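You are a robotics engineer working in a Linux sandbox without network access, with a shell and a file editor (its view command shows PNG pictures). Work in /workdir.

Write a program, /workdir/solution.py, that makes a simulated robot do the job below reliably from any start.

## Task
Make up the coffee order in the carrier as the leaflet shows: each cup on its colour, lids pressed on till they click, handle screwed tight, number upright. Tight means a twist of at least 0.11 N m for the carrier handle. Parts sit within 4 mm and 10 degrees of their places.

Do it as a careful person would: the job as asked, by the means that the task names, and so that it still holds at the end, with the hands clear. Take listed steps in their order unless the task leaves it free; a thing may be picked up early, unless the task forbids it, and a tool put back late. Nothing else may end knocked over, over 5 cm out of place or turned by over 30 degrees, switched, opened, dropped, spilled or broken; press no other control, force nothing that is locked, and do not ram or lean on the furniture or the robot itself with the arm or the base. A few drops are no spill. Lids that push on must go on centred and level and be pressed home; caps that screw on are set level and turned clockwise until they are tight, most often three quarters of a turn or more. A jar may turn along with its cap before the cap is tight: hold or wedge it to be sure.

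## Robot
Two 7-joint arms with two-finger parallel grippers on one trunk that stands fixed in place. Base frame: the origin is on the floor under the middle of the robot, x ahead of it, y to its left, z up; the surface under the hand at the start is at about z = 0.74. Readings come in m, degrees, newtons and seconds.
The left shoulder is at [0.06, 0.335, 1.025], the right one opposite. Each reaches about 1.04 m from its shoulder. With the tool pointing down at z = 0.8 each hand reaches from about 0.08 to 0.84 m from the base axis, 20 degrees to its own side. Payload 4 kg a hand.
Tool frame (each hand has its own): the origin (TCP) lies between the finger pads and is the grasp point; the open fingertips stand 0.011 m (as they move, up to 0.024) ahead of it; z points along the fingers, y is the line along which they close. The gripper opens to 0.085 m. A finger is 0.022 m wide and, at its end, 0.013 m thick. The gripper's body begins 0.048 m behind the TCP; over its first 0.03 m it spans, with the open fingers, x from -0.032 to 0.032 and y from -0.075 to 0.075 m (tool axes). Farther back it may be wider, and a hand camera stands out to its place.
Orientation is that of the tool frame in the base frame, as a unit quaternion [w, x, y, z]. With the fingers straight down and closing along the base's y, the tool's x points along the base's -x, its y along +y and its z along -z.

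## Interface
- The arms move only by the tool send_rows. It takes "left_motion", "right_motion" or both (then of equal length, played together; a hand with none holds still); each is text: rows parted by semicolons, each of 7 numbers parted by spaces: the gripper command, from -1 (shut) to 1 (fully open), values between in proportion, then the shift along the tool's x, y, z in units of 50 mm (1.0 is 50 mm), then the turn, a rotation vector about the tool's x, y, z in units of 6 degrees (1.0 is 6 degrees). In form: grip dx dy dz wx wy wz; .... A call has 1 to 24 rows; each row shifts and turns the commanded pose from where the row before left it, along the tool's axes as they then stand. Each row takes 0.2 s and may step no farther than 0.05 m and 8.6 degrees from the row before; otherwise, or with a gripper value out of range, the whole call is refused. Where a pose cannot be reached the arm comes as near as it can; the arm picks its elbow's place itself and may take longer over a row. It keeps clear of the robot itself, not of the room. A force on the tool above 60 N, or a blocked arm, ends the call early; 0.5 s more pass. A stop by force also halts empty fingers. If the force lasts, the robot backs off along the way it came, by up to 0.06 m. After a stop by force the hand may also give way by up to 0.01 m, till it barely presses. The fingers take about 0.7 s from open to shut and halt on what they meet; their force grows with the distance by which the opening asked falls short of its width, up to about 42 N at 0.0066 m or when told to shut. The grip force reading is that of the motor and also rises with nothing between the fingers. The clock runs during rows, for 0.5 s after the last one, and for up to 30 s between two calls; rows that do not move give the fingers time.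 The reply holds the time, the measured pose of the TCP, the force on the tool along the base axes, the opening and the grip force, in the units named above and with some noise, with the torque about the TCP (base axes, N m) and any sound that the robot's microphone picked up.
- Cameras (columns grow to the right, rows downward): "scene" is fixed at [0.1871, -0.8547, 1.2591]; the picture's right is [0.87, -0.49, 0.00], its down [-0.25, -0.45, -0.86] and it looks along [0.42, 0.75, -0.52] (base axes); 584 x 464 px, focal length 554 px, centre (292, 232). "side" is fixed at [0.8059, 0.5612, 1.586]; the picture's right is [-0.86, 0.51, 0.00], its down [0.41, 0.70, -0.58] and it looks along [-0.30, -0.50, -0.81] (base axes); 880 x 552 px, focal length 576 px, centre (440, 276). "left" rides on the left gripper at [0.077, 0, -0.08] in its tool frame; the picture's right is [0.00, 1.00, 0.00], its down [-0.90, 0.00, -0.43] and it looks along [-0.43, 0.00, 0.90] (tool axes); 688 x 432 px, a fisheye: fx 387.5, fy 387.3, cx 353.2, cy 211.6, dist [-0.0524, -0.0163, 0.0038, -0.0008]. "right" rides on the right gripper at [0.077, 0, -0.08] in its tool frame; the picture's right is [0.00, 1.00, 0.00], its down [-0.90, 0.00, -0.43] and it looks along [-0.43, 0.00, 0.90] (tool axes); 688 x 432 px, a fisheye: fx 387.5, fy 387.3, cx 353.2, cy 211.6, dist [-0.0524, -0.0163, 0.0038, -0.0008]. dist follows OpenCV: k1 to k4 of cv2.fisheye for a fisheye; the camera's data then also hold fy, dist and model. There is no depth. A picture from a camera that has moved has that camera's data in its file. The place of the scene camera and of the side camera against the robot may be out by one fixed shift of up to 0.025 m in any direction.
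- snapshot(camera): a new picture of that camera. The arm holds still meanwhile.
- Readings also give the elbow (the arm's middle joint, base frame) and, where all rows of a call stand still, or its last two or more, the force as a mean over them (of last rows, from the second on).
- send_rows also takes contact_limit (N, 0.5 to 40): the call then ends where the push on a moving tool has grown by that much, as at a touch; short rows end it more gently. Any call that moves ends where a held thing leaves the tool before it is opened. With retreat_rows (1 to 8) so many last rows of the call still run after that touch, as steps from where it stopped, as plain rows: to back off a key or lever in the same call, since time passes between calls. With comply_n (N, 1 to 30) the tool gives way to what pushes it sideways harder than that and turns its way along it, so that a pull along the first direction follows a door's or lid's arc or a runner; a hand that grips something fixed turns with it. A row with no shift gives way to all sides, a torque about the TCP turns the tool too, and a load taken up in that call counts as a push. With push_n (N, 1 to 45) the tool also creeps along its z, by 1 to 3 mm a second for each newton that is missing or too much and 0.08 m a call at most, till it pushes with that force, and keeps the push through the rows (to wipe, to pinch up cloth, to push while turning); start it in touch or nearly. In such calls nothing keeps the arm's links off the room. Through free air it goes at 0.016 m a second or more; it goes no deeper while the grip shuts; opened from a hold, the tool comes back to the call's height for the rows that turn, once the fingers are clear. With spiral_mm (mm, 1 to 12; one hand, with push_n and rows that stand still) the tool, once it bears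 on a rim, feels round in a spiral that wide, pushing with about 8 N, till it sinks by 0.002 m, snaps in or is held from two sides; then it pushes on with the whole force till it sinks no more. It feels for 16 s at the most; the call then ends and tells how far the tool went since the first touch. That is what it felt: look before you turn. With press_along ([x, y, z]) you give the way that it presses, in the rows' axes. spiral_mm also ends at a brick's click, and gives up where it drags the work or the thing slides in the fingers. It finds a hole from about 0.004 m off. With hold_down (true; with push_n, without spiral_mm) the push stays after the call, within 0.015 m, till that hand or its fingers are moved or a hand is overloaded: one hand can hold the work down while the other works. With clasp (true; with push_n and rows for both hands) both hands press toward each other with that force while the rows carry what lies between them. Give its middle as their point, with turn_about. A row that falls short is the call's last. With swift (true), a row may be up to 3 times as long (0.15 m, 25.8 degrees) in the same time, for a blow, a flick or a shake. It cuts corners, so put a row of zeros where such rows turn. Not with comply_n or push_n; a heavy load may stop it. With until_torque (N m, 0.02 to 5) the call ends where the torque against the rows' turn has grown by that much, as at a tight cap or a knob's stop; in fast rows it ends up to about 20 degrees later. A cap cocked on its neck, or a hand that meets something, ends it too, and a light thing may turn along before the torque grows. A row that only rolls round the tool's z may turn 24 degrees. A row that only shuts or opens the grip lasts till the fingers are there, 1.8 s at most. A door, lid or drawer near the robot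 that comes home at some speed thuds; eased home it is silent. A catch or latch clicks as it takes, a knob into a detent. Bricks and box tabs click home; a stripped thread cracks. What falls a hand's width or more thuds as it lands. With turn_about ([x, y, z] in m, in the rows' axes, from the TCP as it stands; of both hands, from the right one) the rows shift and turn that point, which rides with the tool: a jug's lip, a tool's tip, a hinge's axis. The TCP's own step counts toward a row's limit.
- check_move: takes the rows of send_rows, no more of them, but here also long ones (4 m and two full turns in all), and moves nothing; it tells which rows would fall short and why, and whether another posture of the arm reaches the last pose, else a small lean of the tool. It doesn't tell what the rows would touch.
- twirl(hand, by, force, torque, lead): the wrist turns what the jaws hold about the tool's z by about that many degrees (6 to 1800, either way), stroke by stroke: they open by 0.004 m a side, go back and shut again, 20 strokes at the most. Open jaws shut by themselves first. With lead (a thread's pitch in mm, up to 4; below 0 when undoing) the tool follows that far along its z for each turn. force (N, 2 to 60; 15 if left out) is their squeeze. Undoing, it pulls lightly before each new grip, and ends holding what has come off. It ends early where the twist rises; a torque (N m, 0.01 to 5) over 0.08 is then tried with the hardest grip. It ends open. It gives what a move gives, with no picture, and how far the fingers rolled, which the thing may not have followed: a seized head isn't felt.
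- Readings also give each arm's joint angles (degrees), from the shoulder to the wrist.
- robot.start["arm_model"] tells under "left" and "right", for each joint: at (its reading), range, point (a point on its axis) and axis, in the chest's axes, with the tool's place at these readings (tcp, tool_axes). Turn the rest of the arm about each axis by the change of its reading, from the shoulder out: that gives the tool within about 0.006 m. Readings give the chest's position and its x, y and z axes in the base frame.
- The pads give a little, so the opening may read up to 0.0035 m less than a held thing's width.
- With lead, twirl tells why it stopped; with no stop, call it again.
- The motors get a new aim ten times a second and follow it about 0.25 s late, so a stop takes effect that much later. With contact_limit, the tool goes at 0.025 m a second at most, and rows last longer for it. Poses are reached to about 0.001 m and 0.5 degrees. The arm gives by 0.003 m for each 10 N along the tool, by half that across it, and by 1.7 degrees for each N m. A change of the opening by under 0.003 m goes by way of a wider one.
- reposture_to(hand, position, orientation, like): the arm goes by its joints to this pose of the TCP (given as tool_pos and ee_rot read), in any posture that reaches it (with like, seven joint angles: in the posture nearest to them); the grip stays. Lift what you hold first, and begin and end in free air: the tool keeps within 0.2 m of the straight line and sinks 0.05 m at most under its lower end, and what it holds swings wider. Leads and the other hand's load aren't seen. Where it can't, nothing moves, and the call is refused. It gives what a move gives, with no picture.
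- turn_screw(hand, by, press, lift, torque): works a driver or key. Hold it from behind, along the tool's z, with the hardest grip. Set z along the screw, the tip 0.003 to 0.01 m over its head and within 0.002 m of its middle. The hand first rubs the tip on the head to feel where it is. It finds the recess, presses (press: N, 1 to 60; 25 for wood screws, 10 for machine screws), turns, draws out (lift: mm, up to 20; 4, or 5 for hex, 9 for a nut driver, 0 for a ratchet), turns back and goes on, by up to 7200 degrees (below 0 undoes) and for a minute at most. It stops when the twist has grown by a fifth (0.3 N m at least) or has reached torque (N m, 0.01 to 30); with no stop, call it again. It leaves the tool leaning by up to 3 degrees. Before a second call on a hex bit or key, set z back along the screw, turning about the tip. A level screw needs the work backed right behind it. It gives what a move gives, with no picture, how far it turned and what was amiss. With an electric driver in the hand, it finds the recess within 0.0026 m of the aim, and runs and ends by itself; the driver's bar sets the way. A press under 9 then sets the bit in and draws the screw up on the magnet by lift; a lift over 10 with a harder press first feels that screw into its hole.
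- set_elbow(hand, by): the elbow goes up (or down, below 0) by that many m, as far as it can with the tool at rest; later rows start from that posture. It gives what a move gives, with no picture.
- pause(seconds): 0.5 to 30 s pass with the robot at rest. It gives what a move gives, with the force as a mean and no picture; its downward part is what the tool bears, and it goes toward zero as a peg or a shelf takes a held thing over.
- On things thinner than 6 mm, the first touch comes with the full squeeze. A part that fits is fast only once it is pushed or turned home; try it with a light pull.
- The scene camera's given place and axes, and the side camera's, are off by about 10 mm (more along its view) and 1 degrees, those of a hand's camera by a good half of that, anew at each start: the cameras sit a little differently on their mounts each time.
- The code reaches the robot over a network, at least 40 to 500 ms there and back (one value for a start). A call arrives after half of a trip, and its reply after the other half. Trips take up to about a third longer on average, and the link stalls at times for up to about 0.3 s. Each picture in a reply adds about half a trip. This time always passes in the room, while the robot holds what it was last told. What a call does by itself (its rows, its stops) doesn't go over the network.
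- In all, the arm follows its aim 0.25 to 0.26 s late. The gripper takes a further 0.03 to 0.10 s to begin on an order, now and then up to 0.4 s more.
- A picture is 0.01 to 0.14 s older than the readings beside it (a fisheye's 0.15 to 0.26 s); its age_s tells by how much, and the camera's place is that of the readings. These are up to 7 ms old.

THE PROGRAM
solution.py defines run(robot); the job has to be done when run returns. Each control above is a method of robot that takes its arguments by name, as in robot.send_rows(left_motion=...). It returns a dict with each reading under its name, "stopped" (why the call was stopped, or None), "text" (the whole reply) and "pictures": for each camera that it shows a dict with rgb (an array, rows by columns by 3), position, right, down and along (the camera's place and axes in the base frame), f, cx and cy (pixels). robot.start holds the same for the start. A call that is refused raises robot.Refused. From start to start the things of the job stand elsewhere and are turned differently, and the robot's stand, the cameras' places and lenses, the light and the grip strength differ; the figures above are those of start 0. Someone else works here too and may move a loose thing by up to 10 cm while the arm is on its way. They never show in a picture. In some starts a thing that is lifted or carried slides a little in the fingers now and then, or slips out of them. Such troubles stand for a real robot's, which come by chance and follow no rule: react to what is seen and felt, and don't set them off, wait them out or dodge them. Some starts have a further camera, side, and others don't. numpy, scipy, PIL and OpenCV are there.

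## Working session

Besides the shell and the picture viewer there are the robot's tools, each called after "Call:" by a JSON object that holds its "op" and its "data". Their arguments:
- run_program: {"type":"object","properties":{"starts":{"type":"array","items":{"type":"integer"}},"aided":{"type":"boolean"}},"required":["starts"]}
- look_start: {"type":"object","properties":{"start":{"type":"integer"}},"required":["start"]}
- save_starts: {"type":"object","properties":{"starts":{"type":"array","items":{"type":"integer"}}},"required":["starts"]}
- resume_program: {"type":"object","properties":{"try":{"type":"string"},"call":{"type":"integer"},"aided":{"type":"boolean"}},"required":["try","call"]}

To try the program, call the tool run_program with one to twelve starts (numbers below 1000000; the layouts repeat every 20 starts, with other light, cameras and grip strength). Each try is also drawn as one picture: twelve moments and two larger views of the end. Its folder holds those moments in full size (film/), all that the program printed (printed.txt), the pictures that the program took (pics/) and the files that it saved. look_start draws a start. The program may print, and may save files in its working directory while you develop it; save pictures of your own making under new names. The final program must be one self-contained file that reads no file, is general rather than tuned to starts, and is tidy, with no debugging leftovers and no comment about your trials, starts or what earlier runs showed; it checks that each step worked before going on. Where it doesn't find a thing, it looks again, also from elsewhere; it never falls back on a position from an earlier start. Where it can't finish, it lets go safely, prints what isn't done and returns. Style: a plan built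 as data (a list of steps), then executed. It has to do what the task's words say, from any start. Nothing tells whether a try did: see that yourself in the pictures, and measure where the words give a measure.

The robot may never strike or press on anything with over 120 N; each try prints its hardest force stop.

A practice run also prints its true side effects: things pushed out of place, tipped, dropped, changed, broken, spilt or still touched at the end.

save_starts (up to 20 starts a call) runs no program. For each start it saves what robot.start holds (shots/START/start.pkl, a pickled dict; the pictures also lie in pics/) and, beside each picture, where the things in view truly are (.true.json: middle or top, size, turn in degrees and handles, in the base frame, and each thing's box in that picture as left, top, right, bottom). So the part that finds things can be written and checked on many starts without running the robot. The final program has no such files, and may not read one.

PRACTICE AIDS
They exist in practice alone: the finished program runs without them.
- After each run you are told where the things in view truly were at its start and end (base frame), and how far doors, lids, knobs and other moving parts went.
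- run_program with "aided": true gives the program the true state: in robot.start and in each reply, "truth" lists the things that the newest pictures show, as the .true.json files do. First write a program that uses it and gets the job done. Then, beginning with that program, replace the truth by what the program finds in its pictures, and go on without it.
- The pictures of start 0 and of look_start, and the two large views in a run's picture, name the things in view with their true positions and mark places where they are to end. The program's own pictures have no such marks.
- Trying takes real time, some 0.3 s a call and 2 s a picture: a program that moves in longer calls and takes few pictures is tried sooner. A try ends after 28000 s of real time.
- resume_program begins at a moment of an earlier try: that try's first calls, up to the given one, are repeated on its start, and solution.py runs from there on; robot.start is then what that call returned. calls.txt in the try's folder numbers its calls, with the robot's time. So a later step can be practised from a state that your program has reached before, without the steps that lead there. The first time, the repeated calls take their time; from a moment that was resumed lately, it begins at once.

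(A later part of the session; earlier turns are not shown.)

```bash
cd /workdir && ls && cat build.sh && wc -l src/*.py && cat src/a_head.py src/b_things.py
```

```text
build.sh
dev
final.py
pics
runs
shots
solution.py
src
src_bak3
src_bak4
src_bak5
src_bak6
start0
v
#!/bin/bash
cd /workdir
python - "$1" <<'PY'
import sys
parts=[open(f'src/{n}.py').read().strip('\n') for n in ('a_head','b_things','c_see','d_arm','e_grip','f_scene','g_job')]
text='\n\n\n'.join(parts)+'\n'
open('final.py','w').write(text)
open('solution.py','w').write(text+(open('dev/hook.py').read() if sys.argv[1]=='dev' else ''))
PY
python -m pyflakes final.py 2>/dev/null; python -c "import ast;ast.parse(open('solution.py').read())"; wc -l solution.py
  113 src/a_head.py
  177 src/b_things.py
  381 src/c_see.py
  247 src/d_arm.py
  124 src/e_grip.py
  187 src/f_scene.py
  491 src/g_job.py
 1720 total
"""Make up the coffee order in the carrier, in the order of the leaflet.

The hand cameras survey the table and are calibrated on the carrier's coloured rings. Each part
is then looked at, gripped, looked at again in the fingers, lowered by touch and checked.
Lengths are in metres and angles in degrees. A pose is a 4 x 4 matrix in the base frame, and a
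thing's origin is the middle of its foot.
"""
from dataclasses import dataclass, replace
from functools import cached_property
from itertools import islice, permutations, product
from typing import NamedTuple

import cv2
import numpy as np
from scipy.spatial import ConvexHull
from scipy.spatial.transform import Rotation


class Trouble(Exception):
    """A step did not go as it should."""


# ---------------------------------------------------------------- poses

def frame(position=(0, 0, 0), turn=(0, 0, 0)):
    """The pose with this position and rotation vector."""
    pose = np.eye(4)
    pose[:3, :3] = Rotation.from_rotvec(turn, degrees=True).as_matrix()
    pose[:3, 3] = position
    return pose


def upright(x, y, z, yaw=0.0):
    return frame((x, y, z), (0, 0, yaw))


def inverse(pose):
    return np.linalg.inv(pose)


def apply(pose, points):
    """Points, given in the axes of one or many poses, in the base frame."""
    turned = np.asarray(points, float) @ np.swapaxes(pose[..., :3, :3], -1, -2)
    return turned + (pose[..., None, :3, 3] if pose.ndim > 2 else pose[:3, 3])


def shifted(pose, by):
    moved = pose.copy()
    moved[..., :3, 3] += by
    return moved


def up(pose, by):
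    return shifted(pose, (0, 0, by))


def at_height(pose, z):
    moved = pose.copy()
    moved[..., 2, 3] = z
    return moved


def turn_between(a, b):
    """The rotation vector that takes pose a to pose b, in the axes of a."""
    return Rotation.from_matrix(a[:3, :3].T @ b[:3, :3]).as_rotvec(degrees=True)


def gap(a, b):
    return float(np.linalg.norm(a[:3, 3] - b[:3, 3]))


def wrap(angle):
    return (angle + 180.0) % 360.0 - 180.0


def unit(vectors):
    return vectors / (np.linalg.norm(vectors, axis=-1, keepdims=True) + 1e-12)


def yaw_of(pose):
    return float(np.degrees(np.arctan2(pose[1, 0], pose[0, 0])))


def tilt_of(pose):
    return float(np.degrees(np.arccos(np.clip(pose[2, 2], -1, 1))))


def tool_pose(position, heading, pitch=0.0):
    """Fingers down, the camera's side towards the heading, the tips pitched towards that side."""
    heading, pitch = np.broadcast_arrays(np.radians(heading), np.radians(pitch))
    ch, sh, cp, sp = np.cos(heading), np.sin(heading), np.cos(pitch), np.sin(pitch)
    pose = np.zeros(heading.shape + (4, 4))
    pose[..., :3, 0] = np.stack([ch * cp, sh * cp, sp], -1)
    pose[..., :3, 1] = np.stack([sh, -ch, 0 * ch], -1)
    pose[..., :3, 2] = np.stack([ch * sp, sh * sp, -cp], -1)
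    pose[..., :3, 3] = position
    pose[..., 3, 3] = 1
    return pose


def heading_of(pose):
    return np.degrees(np.arctan2(pose[..., 0, 1], -pose[..., 1, 1]))


def pitch_of(pose):
    return np.degrees(np.arctan2(pose[..., 2, 0], -pose[..., 2, 2]))


def levelled(pose):
    """The nearest tool pose whose fingers close along a level line."""
    return tool_pose(pose[..., :3, 3], heading_of(pose), pitch_of(pose))


# ---------------------------------------------------------------- the things and the hand

def circle(radius, z, x=0.0, y=0.0, count=48):
    angle = np.linspace(0, 2 * np.pi, count, endpoint=False)
    return np.stack([x + radius * np.cos(angle), y + radius * np.sin(angle), z + 0 * angle], -1)


def cone(r0, r1, z0, z1, x=0.0, y=0.0):
    return np.vstack([circle(r0, z0, x, y), circle(r1, z1, x, y)])


def block(xs, ys, zs, spacing=1.0):
    """Points on the faces of a box with these ranges."""
    ticks = [np.linspace(lo, hi, int(np.ceil(abs(hi - lo) / spacing)) + 1) for lo, hi in (xs, ys, zs)]
    grid = np.stack(np.meshgrid(*ticks, indexing="ij"), -1)
    outside = np.ones(grid.shape[:3], bool)
    outside[1:-1, 1:-1, 1:-1] = False
    return grid[outside]


def brick(length, depth, z0, z1, x=0.0, y=0.0):
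    return block((x - length / 2, x + length / 2), (y - depth / 2, y + depth / 2), (z0, z1))


TABLE_Z = 0.74
WELLS = {"red": (-0.074, 0.044), "green": (0.074, 0.044), "blue": (-0.074, -0.044), "yellow": (0.074, -0.044)}
RING_RADIUS, RING_Z, FLOOR_Z = 0.0302, 0.029, 0.005
MILK_WELL_Y, SLOT_Y, BISCUIT_SLOT_X = 0.058, -0.101, 0.074
PIN_TOP, THREAD_START, THREAD_END, LID_SEAT = 0.027, 0.017, 0.011, 0.057
CADDY_SLOTS = (("tag", -0.042), ("biscuit", 0.030), ("biscuit", 0.095))
CADDY_FLOOR = 0.014

# Each kind of thing as a list of convex pieces.
SHAPES = {
    "cup": [cone(0.022, 0.0298, 0, 0.06), cone(0.031, 0.031, 0.0605, 0.0615)],
    "lid": [cone(0.0335, 0.0335, 0, 0.0053), cone(0.0255, 0.0255, 0.0053, 0.016)],
    "milk": [cone(0.0135, 0.0163, 0, 0.025), cone(0.018, 0.018, 0.0253, 0.026)],
    "handle": [cone(0.0112, 0.0112, 0, 0.0195), cone(0.0065, 0.0065, 0.0195, 0.0985),
               np.vstack([cone(0.019, 0.019, 0.0985, 0.1116), circle(0.0162, 0.115)])],
    "biscuit": [np.vstack([brick(0.0274, 0.0078, 0.001, 0.059), brick(0.0254, 0.0098, 0.001, 0.059),
                           brick(0.0254, 0.0078, 0, 0.06)])],
    "tag": [brick(0.0496, 0.003, 0, 0.06)],
    "carrier": [brick(0.236, 0.206, 0, FLOOR_Z, y=-0.015), cone(0.0045, 0.0045, 0, PIN_TOP),
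                brick(0.058, 0.0114, 0, 0.025, y=SLOT_Y)]
    + [cone(0.032, 0.032, 0, RING_Z, x, y) for x, y in WELLS.values()]
    + [cone(0.0195, 0.0195, 0, 0.017, y=s * MILK_WELL_Y) for s in (-1, 1)]
    + [brick(0.037, 0.0186, 0, 0.027, s * BISCUIT_SLOT_X, SLOT_Y) for s in (-1, 1)],
    "caddy": [brick(0.26, 0.06, 0, CADDY_FLOOR), cone(0.005, 0.005, 0, 0.03, x=-0.105)]
    + [brick(0.058 if kind == "tag" else 0.037, 0.0114 if kind == "tag" else 0.0186, 0, 0.033, x)
       for kind, x in CADDY_SLOTS],
    "leaflet": [np.vstack([brick(0.42, 0.193, 0, 0.002, y=0.0965), brick(0.42, 0.004, 0.262, 0.265, y=0.169)])],
}
FACES = {kind: [np.unique(ConvexHull(piece[::3] if len(piece) > 48 else piece).equations.round(6), axis=0)
                for piece in pieces] for kind, pieces in SHAPES.items()}
BOUNDS = {kind: ((points.min(0) + points.max(0)) / 2, np.linalg.norm(np.ptp(points, axis=0)) / 2)
          for kind, points in ((kind, np.vstack(pieces)) for kind, pieces in SHAPES.items())}

# What shows of each kind in a picture: the outlines of these pieces, and these lines on it.
OUTLINES = dict(SHAPES, carrier=SHAPES["carrier"][:1], caddy=SHAPES["caddy"][:1])
LINES = {
    "carrier": [circle(RING_RADIUS + s * 0.0018, RING_Z, x, y) for x, y in WELLS.values() for s in (-1, 1)]
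    + [brick(0.0325, 0.0145, 0.027, 0.027, s * BISCUIT_SLOT_X, SLOT_Y) for s in (-1, 1)]
    + [brick(0.0545, 0.0075, 0.025, 0.025, y=SLOT_Y)],
    "cup": [circle(0.0287, 0.062)],
    "milk": [circle(0.0135, 0)] + [circle(radius, 0.026) for radius in (0.0135, 0.0152, 0.018)],
    "handle": [circle(0.0162, 0.115)],
    "tag": [brick(0.0496, 0.003, 0.06, 0.06)],
}
ROUND = ("cup", "lid", "milk", "handle")


@dataclass(eq=False)
class Thing:
    kind: str
    pose: np.ndarray
    colour: str = ""
    base: object = None     # the carrier or the caddy, if it stands in one
    seat: tuple = None      # its place in the carrier, once it is there

    @property
    def name(self):
        return f"{self.colour} {self.kind}".strip()

    @property
    def middle(self):
        return apply(self.pose, BOUNDS[self.kind][0])

    @property
    def lying(self):
        return 20 < tilt_of(self.pose) < 160

    @property
    def reversed(self):
        """Its pose if its two ends are taken for each other."""
        return self.pose @ frame(2 * BOUNDS[self.kind][0], (0, 180, 0))

    def pieces(self):
        return [apply(self.pose, piece) for piece in SHAPES[self.kind]]


FULL_OPENING = 0.085
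CAMERA_PLACE, CAMERA_PITCH = np.array([0.077, 0.0, -0.08]), 25.5


def tip_depth(opening):
    """How far the fingertips stand ahead of the TCP."""
    return float(np.sqrt(0.0575 ** 2 - (opening / 2 - 0.0057) ** 2)) - 0.033


def hand_pieces(opening, spacing=1.0):
    """The hand as convex pieces in the tool frame; the first two are the fingers, the next six their links."""
    tip, y = tip_depth(opening), opening / 2
    one_side = [
        block((-0.011, 0.011), (y, y + 0.013), (tip - 0.042, tip), spacing / 2),
        block((-0.014, 0.014), (y, y + 0.031), (tip - 0.058, tip - 0.040), spacing),
        np.vstack([block((-0.0195, 0.0195), (at - 0.008, at + 0.008), (z, z), spacing) for at, z in
                   np.linspace((y + 0.008, tip - 0.042), (0.016, -0.078), 5)]),
        block((-0.014, 0.014), (0.056, 0.075), (-0.092, -0.033), spacing)]
    return [piece * (1, side, 1) for piece in one_side for side in (1, -1)] + [
        block((-0.022, 0.022), (-0.06, 0.06), (-0.1, -0.048), spacing),
        block((-0.038, 0.038), (-0.038, 0.038), (-0.2, -0.1), spacing * 1.5),
        block((-0.057, -0.034), (-0.018, 0.018), (-0.128, -0.083), spacing),
        block((0.036, 0.098), (-0.017, 0.017), (-0.125, -0.081), spacing),
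        block((0.03, 0.082), (-0.048, 0.048), (-0.17, -0.135), spacing * 1.5),
        block((-0.048, 0.048), (-0.048, 0.048), (-0.36, -0.2), spacing * 3)]


class Relief:
    """The height of everything that stands on the table, for judging clearances."""
    CELL, CORNER, SIZE = 0.002, np.array([0.0, -0.9]), (900, 640)
    MARGINS = (0.002, 0.004, 0.008, 0.012, 0.018, 0.026)

    def __init__(self, things, table_z):
        self.table_z = table_z
        self.corners = [piece[:, :2] for thing in things for piece in thing.pieces()]
        self.heights = np.zeros(self.SIZE, np.float32)
        self.grown = {0: self.heights}
        for thing in things:
            for piece, faces in zip(thing.pieces(), FACES[thing.kind]):
                outline = (piece[:, :2] - self.CORNER) / self.CELL
                covered = cv2.fillConvexPoly(np.zeros(self.SIZE, np.uint8), cv2.convexHull(np.int32(outline * 16)), 1, shift=4)
                cells = cv2.findNonZero(covered)
                if cells is None:
                    continue
                columns, rows = cells[:, 0].T
                roof = faces @ inverse(thing.pose)
                roof = roof[roof[:, 2] > 0.2]
                below = (cells[:, 0] * self.CELL + self.CORNER) @ roof[:, :2].T + roof[:, 3] - 0.001 * (1 - roof[:, 2])
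                self.heights[rows, columns] = np.maximum(self.heights[rows, columns], (-below / roof[:, 2]).min(1))

    def under(self, points, margin=0):
        """The greatest height within the margin around each point."""
        if margin not in self.grown:
            across = 2 * round(margin / self.CELL) + 1
            disc = cv2.getStructuringElement(cv2.MORPH_ELLIPSE, (across, across))
            self.grown[margin] = cv2.dilate(self.heights, disc)
        cell = ((points[..., :2] - self.CORNER) / self.CELL + 0.5).astype(np.int32)
        return self.grown[margin][cell[..., 1].clip(0, self.SIZE[0] - 1), cell[..., 0].clip(0, self.SIZE[1] - 1)]

    def surrounds(self, places, ends):
        """Whether the places lie between the things and the ends of a way, and so over the table."""
        sides = ConvexHull(np.vstack([ends, *self.corners])).equations
        return (places @ sides[:, :2].T + sides[:, 2] < 0.005).all()

    def room(self, poses, opening):
        """For each tool pose, the margin by which the hand can come straight down to it."""
        pieces = hand_pieces(opening, 0.012)
        points = apply(poses, np.vstack(pieces))
        headroom = np.where(np.arange(points.shape[1]) < 2 * len(pieces[0]), 0.0, 0.6)
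        room = np.full(len(poses), -1.0)
        free = np.flatnonzero((points[..., 2] > self.table_z + 0.001 + 0.015 * headroom).all(1))
        for margin in self.MARGINS:
            free = free[(points[free, :, 2] > self.under(points[free], margin) + margin * headroom).all(1)]
            room[free] = margin
        return room
```

```bash
cd /workdir && cat src/d_arm.py src/e_grip.py
```

```text
# ---------------------------------------------------------------- the arms

UPPER_ARM, FOREARM, WRIST_TO_TCP = 0.4208, 0.3145, 0.3095
EASY_POSTURE = [-25.0, 25.0, -30.0, 80.0, 12.0, 70.0, 0.0]
ROW_SHIFT, ROW_TURN = 0.05, 6.0
HOVER = 0.17            # a hand this far over the table passes everything but the leaflet
WAYPOINT_STEP = 0.01
SLIDE = 0.014           # room for a carried thing to slide down in the fingers


def between(start, goal, stride, swing):
    """Poses on the straight way to the goal, no more than the stride and the swing apart."""
    turn = turn_between(start, goal)
    count = int(np.ceil(max(gap(start, goal) / stride, np.linalg.norm(turn) / swing, 1)))
    return [shifted(start @ frame(turn=turn * share), (goal[:3, 3] - start[:3, 3]) * share)
            for share in np.arange(1, count + 1) / count]


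def poses_at(waypoints):
    """Tool poses for waypoints, which are rows of x, y, z, heading and pitch."""
    return tool_pose(waypoints[:, :3], waypoints[:, 3], waypoints[:, 4])


def along_line(corners, lengths, shares):
    """The points at these shares of the line through the corners, whose parts have these lengths."""
    marks = np.r_[0, np.cumsum(lengths + 1e-9)]
    return np.transpose([np.interp(shares * marks[-1], marks, column) for column in corners.T])


def crossings(ends, spacing):
    """Close waypoints between two ends: the straight way, and detours by the points of a grid."""
    direct, ticks = np.linalg.norm(ends[1, :2] - ends[0, :2]), np.arange(-0.3, 0.31, spacing)
    for offset in product(ticks, ticks):
        corners = np.array([ends[0, :2], ends[:, :2].mean(0) + offset, ends[1, :2]])
        lengths = np.linalg.norm(np.diff(corners, axis=0), axis=1)
        if lengths.sum() < direct + 0.3:
            count = int(max(lengths.sum() / WAYPOINT_STEP, np.ptp(ends[:, 3:], axis=0).max() / 4)) + 2
            across = np.linspace(*ends, count)
            across[:, :2] = along_line(corners, lengths, np.linspace(0, 1, count))
            yield across


def viewpoints(target, distances, headings, pitches):
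    """Tool poses whose camera looks straight at the target from these distances."""
    poses, angle = tool_pose((0, 0, 0), headings, pitches), np.radians(CAMERA_PITCH)
    sights = CAMERA_PLACE + distances[:, None] * (-np.sin(angle), 0, np.cos(angle))
    return shifted(poses, target - (poses[:, :3, :3] @ sights[..., None])[..., 0])


class Link:
    """The robot and its newest readings."""

    def __init__(self, robot):
        self.robot = robot
        self.readings = dict(robot.start)

    def call(self, control, **arguments):
        try:
            reply = getattr(self.robot, control)(**arguments)
        except self.robot.Refused as refusal:
            raise Trouble(f"the robot refused a call: {refusal}")
        self.readings.update(reply)
        return reply


class Arm:
    def __init__(self, link, side):
        self.link, self.side = link, side
        model = link.robot.start["arm_model"][side]
        self.shoulder = np.array(link.readings["chest position"]) + model["point"][1]
        self.roll_sign = -np.sign(np.dot(model["axis"][6], model["tool_axes"][2]))
        self.outward = 1 if side == "left" else -1
        self.opening = FULL_OPENING
        self.mount = np.eye(4)  # the camera's true pose in its stated one
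        self.calibrated = False
        self.table_shade = None     # in its camera's pictures
        self.load = None        # the thing in the fingers
        self.hold = None        # its pose in the tool frame

    def reading(self, name):
        return self.link.readings[f"{self.side}_{name}"]

    @property
    def width(self):
        return self.reading("gripper_width")

    @property
    def holding(self):
        return self.width > self.opening + 0.0015

    @property
    def pose(self):
        w, x, y, z = self.reading("ee_rot")
        return frame(self.reading("tool_pos"), Rotation.from_quat([x, y, z, w]).as_rotvec(degrees=True))

    @property
    def roll(self):
        return self.roll_sign * self.reading("joint angles")[6]

    @property
    def tangled(self):
        """Whether the shoulder is wound up or flipped over, or the elbow is turned far inward."""
        swing, lean, twist = self.reading("joint angles")[:3]
        return abs(swing) > 110 or lean < 0 or twist > 50

    def azimuth(self, poses):
        away = poses[..., :2, 3] - self.shoulder[:2]
        return np.degrees(np.arctan2(away[..., 1], away[..., 0]))

    def posture(self, poses):
        """For each tool pose, the degrees that the joints have to spare and the wrist's roll."""
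        ahead, across = poses[:, None, :3, 2], poses[:, None, :3, 1]
        span = poses[:, None, :3, 3] - WRIST_TO_TCP * ahead - self.shoulder
        length = np.linalg.norm(span, axis=-1, keepdims=True)
        bend = (length[..., 0] ** 2 - UPPER_ARM ** 2 - FOREARM ** 2) / (2 * UPPER_ARM * FOREARM)
        elbow_angle = np.degrees(np.arccos(bend.clip(-1, 1))) - 500 * (bend - 1).clip(0)
        along = unit(span)
        sideways = unit(np.cross(along, [0, 0, 1.0]))
        swivel = np.arange(-40, 41, 10)
        out = (np.cos(np.radians(swivel))[:, None] * np.cross(sideways, along)
               + np.sin(np.radians(swivel))[:, None] * sideways)
        foot = ((length ** 2 + UPPER_ARM ** 2 - FOREARM ** 2) / (2 * length)).clip(0, UPPER_ARM)
        forearm = unit(span - foot * along - np.sqrt(UPPER_ARM ** 2 - foot ** 2) * out)
        wrist_angle = np.degrees(np.arccos((forearm * ahead).sum(-1).clip(-1, 1)))
        hinge = unit(np.cross(forearm, ahead))
        roll = np.degrees(np.arctan2((np.cross(hinge, across) * ahead).sum(-1), -(hinge * across).sum(-1)))
        wrist_twist = np.degrees(np.arccos((hinge * np.cross(out, along)).sum(-1).clip(-1, 1)))
        shoulder_angle = np.degrees(np.arccos(along[..., 2]) - np.arccos(foot[..., 0] / UPPER_ARM))
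        spare = np.minimum.reduce(np.broadcast_arrays(
            shoulder_angle + 2, elbow_angle - 12, 140 - elbow_angle, wrist_angle - 12, 113 - wrist_angle,
            170 - np.abs(roll), 110 - wrist_twist)) - 0.25 * np.abs(swivel)
        best = np.arange(len(poses)), spare.argmax(1)
        return spare[best], roll[best]

    def winding(self, pose, roll):
        """The pose's heading, counted through so that the wrist need not pass its stop."""
        nearby = self.azimuth(pose) + roll
        return float(nearby + wrap(heading_of(pose) - nearby))

    def least_heights(self, across, relief):
        """For each waypoint, how high the tool must be for the hand and its load to clear everything."""
        poses = at_height(poses_at(across), 0)
        points = apply(poses, np.vstack(hand_pieces(self.opening, 0.02)))
        if self.load:
            points = np.hstack([points, apply(up(poses, -SLIDE) @ self.hold, np.vstack(SHAPES[self.load.kind]))])
        off_end = np.min([np.linalg.norm((across - end) * (1, 1, 0, 0.002, 0.002), axis=1) for end in across[[0, -1]]], 0)
        margins = np.select([off_end < 0.012, off_end < 0.03], [0.002, 0.008], 0.018)
        tops = np.array([relief.under(row, margin) + 0.7 * margin for row, margin in zip(points, margins)])
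        return (np.maximum(tops, relief.table_z + 0.004) - points[..., 2]).max(1)

    def routes(self, goal, relief, floor):
        """Clear ways to the goal, each as legs that go up, across and down; short ones, and with a load low ones, first."""
        ends = np.array([[*pose[:3, 3], self.winding(pose, roll), pitch_of(pose)]
                         for pose, roll in ((self.pose, self.roll), (goal, self.posture(goal[None])[1][0]))])
        found = []
        for across in crossings(ends, 0.05 if self.load else 0.1):
            if self.load and not relief.surrounds(across[:, :2], ends[:, :2]):
                continue
            least = self.least_heights(across, relief)
            least[[0, -1]] = np.maximum(least[[0, -1]], ends[:, 2])
            if not self.load:
                least = np.maximum(least, across[:, 2])
            apart = np.abs(np.subtract.outer(*[np.arange(len(across))] * 2))
            heights = (least - WAYPOINT_STEP * (apart - 1).clip(0)).max(1)
            for lift in (0, 0.06, 0.12):
                way = np.vstack([ends[0], across, ends[1]])
                way[1:-1, 2] = np.maximum(heights, max(floor, ends[:, 2].min()) + lift)
                excess = (way[1:, 2] + way[:-1, 2]) / 2 - ends[:, 2].min()
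                found.append((np.linalg.norm(np.diff(way[:, :3], axis=0), axis=1) @ (1 + bool(self.load) * excess / 0.02), way))
        for _, way in sorted(found, key=lambda item: item[0]):
            spare = self.posture(poses_at(way))[0]
            if spare.min() > min(0, spare[0], spare[-1]) - 3:
                yield way[:2], way[1:-1], way[-2:]

    def row(self, shift=(0, 0, 0), turn=(0, 0, 0)):
        numbers = [2 * self.opening / FULL_OPENING - 1, *np.divide(shift, ROW_SHIFT), *np.divide(turn, ROW_TURN)]
        return " ".join(f"{number:.5f}" for number in numbers)

    def rows(self, poses):
        """The rows that take the tool from where it is through these poses."""
        chain = [self.pose]
        for pose in poses:
            chain += between(chain[-1], pose, 0.049, 8.4)
        return [self.row((inverse(a) @ b)[:3, 3], turn_between(a, b)) for a, b in zip(chain, chain[1:])]

    def send(self, rows, **options):
        """Play the rows; the reply is that of the last call, or of the one that was stopped."""
        for i in range(0, len(rows), 24):
            reply = self.link.call("send_rows", **{f"{self.side}_motion": "; ".join(rows[i:i + 24])}, **options)
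            if reply["stopped"]:
                break
        return reply

    def steps(self, leg):
        """The leg cut into poses a row apart; with a load they are short, and shorter still at both ends."""
        change = np.diff(leg, axis=0)
        sizes = np.maximum(np.linalg.norm(change[:, :3], axis=1) / (0.025 if self.load else 0.046),
                           np.linalg.norm(change[:, 3:], axis=1) / 7.8)
        if sizes.sum() < 0.02:
            return []
        weights = np.ones(int(np.ceil(sizes.sum())))
        if self.load:
            weights = np.r_[0.5, weights[1:], 0.5]
        return list(poses_at(along_line(leg, sizes, np.cumsum(weights) / weights.sum())))

    def can_follow(self, poses, last):
        every = int(np.ceil(len(poses) / 22))
        chain = [self.pose, *poses[every - 1:-1:every], poses[-1], last]
        rows = "; ".join(self.row((inverse(a) @ b)[:3, 3], turn_between(a, b)) for a, b in zip(chain, chain[1:]))
        return "short" not in self.link.call("check_move", **{f"{self.side}_motion": rows})["text"]

    def travel(self, goal, relief, floor=0.0, depth=0.0):
        """Go over and round whatever is in the way to a goal from which the tool can sink by the depth; whether it went."""
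        for legs in islice(self.routes(goal, relief, floor), 8):
            poses = [pose for leg in legs for pose in self.steps(leg)] or [goal]
            if self.can_follow(poses, shifted(goal, (0, 0, -depth))):
                stopped = self.send(self.rows(poses) + [self.row()] * 2)["stopped"]
                if stopped or gap(self.pose, goal) > 0.01 or np.linalg.norm(turn_between(self.pose, goal)) > 4:
                    raise Trouble(f"the {self.side} hand did not arrive: {stopped}")
                return True
        return False

    def untangle(self, goal):
        """Rise to the goal's height and go there by the joints, into an easy posture."""
        self.straight(at_height(self.pose, max(self.pose[2, 3], goal[2, 3])))
        x, y, z, w = Rotation.from_matrix(goal[:3, :3]).as_quat().tolist()
        self.link.call("reposture_to", hand=self.side, position=goal[:3, 3].tolist(), orientation=[w, x, y, z],
                       like=EASY_POSTURE)

    def straight(self, goal, stride=0.03, rest=0, **options):
        """A short straight move; gives the reply."""
        return self.send(self.rows(between(self.pose, goal, stride, 6)) + [self.row()] * rest, **options)

    def settle(self, goal, tolerance=0.0006):
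        """Correct the small errors that a move leaves."""
        for _ in range(3):
            if np.linalg.norm(self.pose[:2, 3] - goal[:2, 3]) < tolerance and gap(self.pose, goal) < 2 * tolerance:
                return
            self.straight(goal)
        if gap(self.pose, goal) > 0.003:
            raise Trouble(f"the {self.side} hand falls short")

    def set_opening(self, opening):
        self.opening = float(np.clip(opening, 0, FULL_OPENING))
        return self.send([self.row()])


# ---------------------------------------------------------------- choosing a grip

class Grip(NamedTuple):
    width: float        # of the thing between the pads
    opening: float      # of the fingers round it
    squeeze: float      # by how much less than the width they are asked to open
    pinch: float        # height over the thing's foot at which the pads meet it
    overlap: float      # how far the fingertips may reach past that
    turn: tuple = (0, 0, 0)     # of a grip that closes along another of the thing's axes than x

    @property
    def axes(self):
        """In those of the thing: the pads meet it at their origin, close along x and come from above."""
        return frame((0, 0, self.pinch), self.turn)


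GRIPS = {
    "handle": Grip(0.038, 0.058, 0.008, 0.107, 0.014),
    "milk": Grip(0.036, 0.048, 0.004, 0.0255, 0.011),
    "cup": Grip(0.060, 0.076, 0.004, 0.061, 0.023),
    "lid": Grip(0.052, 0.072, 0.006, 0.013, 0.0062),
    "biscuit": Grip(0.028, 0.042, 0.004, 0.048, 0.014),
    "tag": Grip(0.050, 0.063, 0.004, 0.048, 0.014),
}
SHAFT_GRIPS = [Grip(0.013, opening, 0.008, pinch, 0.016) for opening, pinch in ((0.048, 0.07), (0.034, 0.05), (0.034, 0.038))]
MILK_FOOT_GRIP = Grip(0.0325, 0.048, 0.004, 0.009, 0.011)
END_GRIP = Grip(0.060, 0.072, 0.004, 0.03, 0.014, (0, 90, 0))
FACE_GRIP = Grip(0.010, 0.024, 0.004, 0.045, 0.014, (0, 0, 90))
PITCHES = (0, -4, 4, -8, 8, -14, 14, -20, 20, -27, 27, -35, 35)     # of the fingers to the thing's axis
TURNING_PITCHES = (-35, 35, -45, 45, -55, 55, -65, 65, -90, 90, -110, 110, -130, 130)
HEADINGS = np.arange(0, 360, 10.0)


class Transfer(NamedTuple):
    """How one hand takes a thing from where it is to another place."""
    score: float
    arm: Arm
    grip: Grip
    take: np.ndarray    # the tool's pose as it grips
    stance: np.ndarray  # the thing's pose then
    rest: np.ndarray    # and when it has arrived


def grips_for(thing):
    if thing.kind == "milk" and tilt_of(thing.pose) > 135:
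        return [MILK_FOOT_GRIP]
    further = {"handle": SHAFT_GRIPS, "biscuit": [END_GRIP, FACE_GRIP], "tag": [END_GRIP]}
    return [GRIPS[thing.kind]] + further.get(thing.kind, []) * thing.lying


def spins(kind):
    """The turns round its axis that leave a thing of this kind the same shape."""
    return np.array([upright(0, 0, 0, yaw) for yaw in (HEADINGS if kind in ROUND else (0, 180))])


def grasp(grip, pitch):
    """The tool's pose in the axes of the thing that it grips."""
    pose = grip.axes @ tool_pose((0, 0, 0), 90, pitch)
    past = (grip.overlap - 0.011 * abs(np.sin(np.radians(pitch)))) / np.cos(np.radians(min(abs(pitch), 65)))
    return shifted(pose, pose[:3, 2] * (np.clip(past, 0.002, 0.009 if abs(pitch) > 35 else 1) - tip_depth(grip.width)))


def off_the_table(poses, grip, table_z):
    """The tool poses, drawn back where the fingertips would close below the table's top."""
    corner = poses[:, 2, 3] + tip_depth(grip.width) * poses[:, 2, 2] - 0.011 * np.abs(poses[:, 2, 0])
    return shifted(poses, poses[:, :3, 2] * (np.maximum(table_z + 0.0006 - corner, 0) / np.minimum(poses[:, 2, 2], -0.1))[:, None])


def merit(arm, poses, room, table_z):
    """How good each pose is to work in and to come down to, -inf where it will not do; and the wrist's roll."""
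    spare, roll = arm.posture(poses)
    spare = np.minimum(spare, arm.posture(at_height(poses, table_z + HOVER))[0])
    wound = np.abs(wrap(heading_of(poses) - arm.azimuth(poses)))
    value = 2.2 * np.log(np.maximum(room, 1e-4) / 0.026) + np.minimum(spare, 18) / 6 - np.maximum(wound - 130, 0) / 15
    return np.where((room > 0) & (spare > 0), value, -np.inf), roll


def transfers(arms, thing, rests, relief):
    """The ways to take the thing to any of these poses, best first."""
    tilt, turns, found = tilt_of(thing.pose), spins(thing.kind), []
    if thing.kind in ROUND and 4 < tilt < 176:
        lean = np.degrees(np.arctan2(thing.pose[2, 1], thing.pose[2, 0]))
        turns = np.array([upright(0, 0, 0, lean + side) for side in (-90, 90)])
    for grip, pitch in product(grips_for(thing), PITCHES + TURNING_PITCHES * (tilt > 45)):
        takes, puts = thing.pose @ turns @ grasp(grip, pitch), rests @ grasp(grip, pitch)
        can_take, can_put = ((np.abs(poses[:, 2, 1]) < 0.25) & (np.abs(pitch_of(poses)) < 60) for poses in (takes, puts))
        if not (can_take.any() and can_put.any()):
            continue
        takes, puts = (off_the_table(levelled(poses), grip, relief.table_z) for poses in (takes, puts))
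        take_room = np.where(can_take, relief.room(takes, grip.opening), -1)
        put_room = np.where(can_put, relief.room(puts, max(grip.opening, GRIPS[thing.kind].opening)), -1)
        for arm in arms:
            take_merit, take_roll = merit(arm, takes, take_room, relief.table_z)
            put_merit, put_roll = merit(arm, puts, put_room, relief.table_z)
            score = (take_merit[:, None] + put_merit - (np.abs(pitch_of(takes))[:, None] + np.abs(pitch_of(puts))) / 18
                     - np.abs(take_roll[:, None] - put_roll) / 150 - np.abs(take_roll - arm.roll)[:, None] / 250
                     + 3 * arm.outward * thing.pose[1, 3])
            if thing.kind not in ROUND and thing.base:
                score -= 8 * (1 - np.eye(*score.shape))     # the side that faced the customer is to face outward
            i, j = np.unravel_index(score.argmax(), score.shape)
            if np.isfinite(score[i, j]):
                found.append(Transfer(float(score[i, j]), arm, grip, takes[i], thing.pose, rests[j] @ inverse(turns[i])))
    return sorted(found, key=lambda transfer: -transfer.score)


def winding_grip(arms, handle, relief, roll):
    """The best upright grip on the handle's knob with a wrist that is wound back by about this roll."""
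    grip, found = GRIPS["handle"], []
    for arm in arms:
        less = np.arange(0, 91, 10)
        takes = tool_pose(apply(handle.pose, grasp(grip, 0)[:3, 3]), arm.azimuth(handle.pose) + roll - less)
        score = merit(arm, takes, relief.room(takes, grip.opening), relief.table_z)[0] - less / 10 - 4 * gap(arm.pose, handle.pose)
        found.append(Transfer(float(score.max()), arm, grip, takes[score.argmax()], handle.pose, handle.pose))
    best = max(found, key=lambda transfer: transfer.score)
    if not np.isfinite(best.score):
        raise Trouble("no hand can grip the handle from above")
    return best


def pinched(hold, grip):
    """A thing's pose in the tool frame once the closing fingers have centred and squared it."""
    axes = hold @ grip.axes
    squaring = np.degrees(np.cross(axes[:3, 2], unit(axes[:3, 2] * (1, 0, 1))))
    return frame(axes[:3, 3] * (1, 0, 1), squaring) @ frame(-axes[:3, 3]) @ hold
```

```bash
cd /workdir && cat src/f_scene.py
```

```text
# ---------------------------------------------------------------- knowing where things are

PARTS = {"lid": 4, "milk": 2, "handle": 1, "cup": 4}    # those that lie loose on the table, in the order of the search
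STANCES = {                                             # the tilts and spins in which they may rest
    "handle": [(0, 0), (85, 0), (70, 0)], "milk": [(0, 0), (80, 0), (180, 0)],
    "biscuit": [(90, 0), (90, 90), (0, 0)], "tag": [(90, 0), (0, 0)]}
TABLE_AREA = ((0.18, 1.0), (-0.68, 0.68))
ENOUGH = 0.42           # the support at which a fit is believed
PRESENT = 0.4           # the share of its paint at which a thing is believed to be there


def resting(kind, z, tilt=0, spin=0):
    """A thing of this kind that rests on the plane at height z."""
    thing = Thing(kind, frame(turn=(tilt, 0, 0)) @ upright(0, 0, 0, spin))
    thing.pose[2, 3] = z - np.vstack(thing.pieces())[:, 2].min()
    return thing


def around(*poses, reach=0.15):
    places = np.array([pose[:2, 3] for pose in poses])
    return np.transpose([places.min(0) - reach, places.max(0) + reach])


def best_views(views, thing, count=4):
    """The views that show the thing largest and nearest to their middles."""
    def worth(view):
        way = thing.middle - view.eye
        shown = sample(view.clear, view.pixels(np.vstack(thing.pieces()))).mean()
        return shown * (unit(way) @ view.pose[:3, 2]) ** 2 / np.linalg.norm(way)
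    return sorted(views, key=worth)[-count:]


class Scene:
    """The things on the table, as far as they are known."""

    def __init__(self):
        self.things, self.table_z = [], TABLE_Z

    def all(self, kind):
        return [thing for thing in self.things if thing.kind == kind]

    @property
    def carrier(self):
        return self.all("carrier")[0]

    @property
    def filled(self):
        """For each seat, the part in it."""
        return {thing.seat: thing for thing in self.things if thing.seat}

    def group(self, base):
        return [base] + [thing for thing in self.things if thing.base is base]

    def relief(self, *without):
        return Relief([thing for thing in self.things if thing not in without], self.table_z)

    def clear_spots(self, thing):
        """Places among the other things with room for this one and a hand, the nearest first."""
        relief = self.relief(thing)
        spots = np.stack(np.meshgrid(*(np.arange(*span, 0.04) for span in around(thing.pose, reach=0.48))), -1).reshape(-1, 2)
        spots = spots[relief.under(spots, BOUNDS[thing.kind][1] + 0.025) == 0]
        spots = [spot for spot in spots if relief.surrounds(spot[None], thing.pose[None, :2, 3])]
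        return sorted(spots, key=lambda spot: np.linalg.norm(spot - thing.middle[:2]))

    def sightings(self, group, views, area, count, without=()):
        """Copies of the group at the places where the views bear it out, with their worth, best first."""
        base, found = group[0], []
        others = [thing for thing in self.things if thing not in group and thing not in without]
        relief, lying = Relief(others, self.table_z), base.lying
        if base.kind in ROUND and not lying:
            yaws, step = [0.0], 0
        else:
            step = 12.0 if base.kind in GRIPS else 4.0
            yaws = np.arange(-150, -29, step) if base.kind == "leaflet" else np.arange(0, 360, step)
        freedom = (0.005, 0.005, 0.003 * lying, 5 * lying, 5 * lying, step / 2)
        enough = ENOUGH if all(view.arm.calibrated for view in views) else ENOUGH / 2
        for likeness, motion in islice(candidates(group, views, area, yaws), 200):
            copies = [replace(thing, pose=motion @ thing.pose) for thing in group]
            spots = np.array([copies[0].pose[:3, 3], copies[0].middle])
            if (relief.under(spots) > spots[:, 2] + (0.008 if lying else 0.003)).any() \
                    or any(np.linalg.norm(copies[0].middle - seen[0].middle) < 0.03 for _, _, seen in found):
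                continue
            result = fit(copies, best_views(views, copies[0]), others, freedom, tries=2)
            result.move(copies)
            found.append((likeness * result.support, result.support, copies))
            if len(found) >= count + (3 if sum(support > enough for _, support, _ in found) >= count else 8):
                break
        return sorted(((worth, copies) for worth, support, copies in found if support > enough), key=lambda item: -item[0])

    def search(self, kind, views, area, count=1, without=()):
        """New things of this kind in whatever way they rest, best first."""
        found, kept, least = [], [], 0.25 if kind in ("biscuit", "tag") else 0.1
        for stance in STANCES.get(kind, [(0, 0)]):
            if sum(worth > 0.55 for worth, _ in found) < count:
                found += self.sightings([resting(kind, self.table_z, *stance)], views, area, count, without)
        for worth, (thing,) in sorted(found, key=lambda item: -item[0]):
            if worth > least and all(np.linalg.norm(thing.middle - other.middle) > 0.03 for other in kept):
                kept.append(thing)
        return kept[:count]

    def take_stock(self, views):
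        """Add whatever is still missing; whether everything is known now."""
        if not self.all("caddy"):
            caddy = resting("caddy", self.table_z)
            contents = [Thing(kind, caddy.pose @ upright(x, 0, CADDY_FLOOR)) for kind, x in CADDY_SLOTS]
            for _, (caddy, *contents) in self.sightings([caddy] + contents, views, TABLE_AREA, 1)[:1]:
                self.things += [caddy] + [replace(thing, base=caddy) for thing in contents]
        for kind, count in PARTS.items():
            if len(self.all(kind)) < count:
                self.things += self.search(kind, views, TABLE_AREA, count - len(self.all(kind)))
        cups = self.all("cup")
        if len(cups) < 4 or not self.all("caddy") or any(len(self.all(kind)) < count for kind, count in PARTS.items()):
            return False
        votes = np.array([colour_votes(cup, views) for cup in cups], float)
        shares = votes / (votes.sum(1, keepdims=True) + 10)
        order = max(permutations(range(4)), key=lambda order: shares[range(4), order].sum())
        for cup, colour in zip(cups, order):
            cup.colour = list(COLOURS)[colour]
        return np.sort(shares[range(4), order])[1] > 0.5

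    def track(self, thing, views, spread=0.003):
        """Correct the thing's pose; whether the views show it about where it was thought to be."""
        group, axes = self.group(thing), frame(thing.middle)
        if thing.kind in ("carrier", "caddy"):
            freedom = (spread, spread, 0, 0, 0, 1)
        elif thing.lying:
            freedom = (spread, spread, 0.002, 3, 3, 3)
        elif thing.kind in ROUND:
            freedom = (spread, spread, 0, 0, 0, 0)
        elif thing.base:
            freedom, axes = (0.0012, 0.0008, 0, 3.5, 1, 1.5), thing.pose
        else:
            freedom = (spread, spread, 0, 0, 0, 6)
        result = fit(group, views, self.things, freedom, axes)
        if result.support > ENOUGH:
            result.move(group)
        return result.support > ENOUGH

    def confirm(self, thing, views):
        """Whether a thing still stands as it did. An empty seat has edges like its part's, so a part must show its paint."""
        least = PRESENT / 5 if thing.kind == "tag" else PRESENT
        painted = thing.kind not in GRIPS or any(presence(thing, view, self.things) > least for view in views)
        return painted and not thing.lying and self.track(thing, views)

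    def track_held(self, thing, gripped, view, tool, grip):
        """Correct the pose of an upright thing in the fingers; gripped is the hand's view from before the lift."""
        across, axis = tool[:3, 1], thing.pose[:3, 2]
        axes = frame(apply(thing.pose, (0, 0, grip.pinch)))
        axes[:3, :3] = np.transpose([unit(np.cross(across, axis)), unit(np.cross(axis, np.cross(across, axis))), axis])
        thing.pose = slippage(thing, gripped, view, axes) @ thing.pose
        result = fit([thing], [view], self.things, (0.001, 0.0005, 0, 0, 1.5, thing.kind not in ROUND), axes)
        if result.support > ENOUGH:
            result.move([thing])

    def find_again(self, thing, views, area):
        """Look for a thing that is not where it was; whether it was found."""
        if thing.kind in ("carrier", "caddy"):
            found = [copies for _, copies in self.sightings(self.group(thing), views, area, 1)]
        else:
            found = [[new] for new in self.search(thing.kind, views, area, without=[thing])]
        if found:
            for member, copy in zip(self.group(thing), found[0]):
                member.pose = copy.pose
            thing.base = thing.seat = None
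            if thing.kind == "tag" and thing.lying:
                self.orient(thing, best_views(views, thing, 2))
        return bool(found)

    def orient(self, tag, views):
        """Settle which way a lying tag points: it is nearly square, and the half with the number is the darker one."""
        copies = [replace(tag, pose=upright(*tag.middle, yaw) @ frame(-tag.middle) @ tag.pose) for yaw in (0, 90)]
        others = [thing for thing in self.things if thing is not tag]
        fits = [fit([copy], views, others, (0.005, 0.005, 0, 0, 0, 3)) for copy in copies]
        best = np.argmax([result.support for result in fits])
        tag.pose = fits[best].motion @ copies[best].pose
        halves = np.array([apply(tag.pose, block((-0.02, 0.02), (0, 0), span, 0.002)) for span in ((0.033, 0.057), (0.003, 0.027))])
        upper, lower = sample(views[-1].shade, views[-1].pixels(halves))[..., 0].mean(1)
        if upper > lower:
            tag.pose = tag.reversed

    def strays(self, view, *poses):
        """The loose things near these poses that the view should show and does not."""
        near = [thing for thing in self.things if thing.kind in PARTS and thing.base is None
                and min(gap(thing.pose, at_height(pose, self.table_z)) for pose in poses) < 0.22]
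        return [thing for thing in near if presence(thing, view, self.things) < PRESENT and not self.track(thing, [view])]
```

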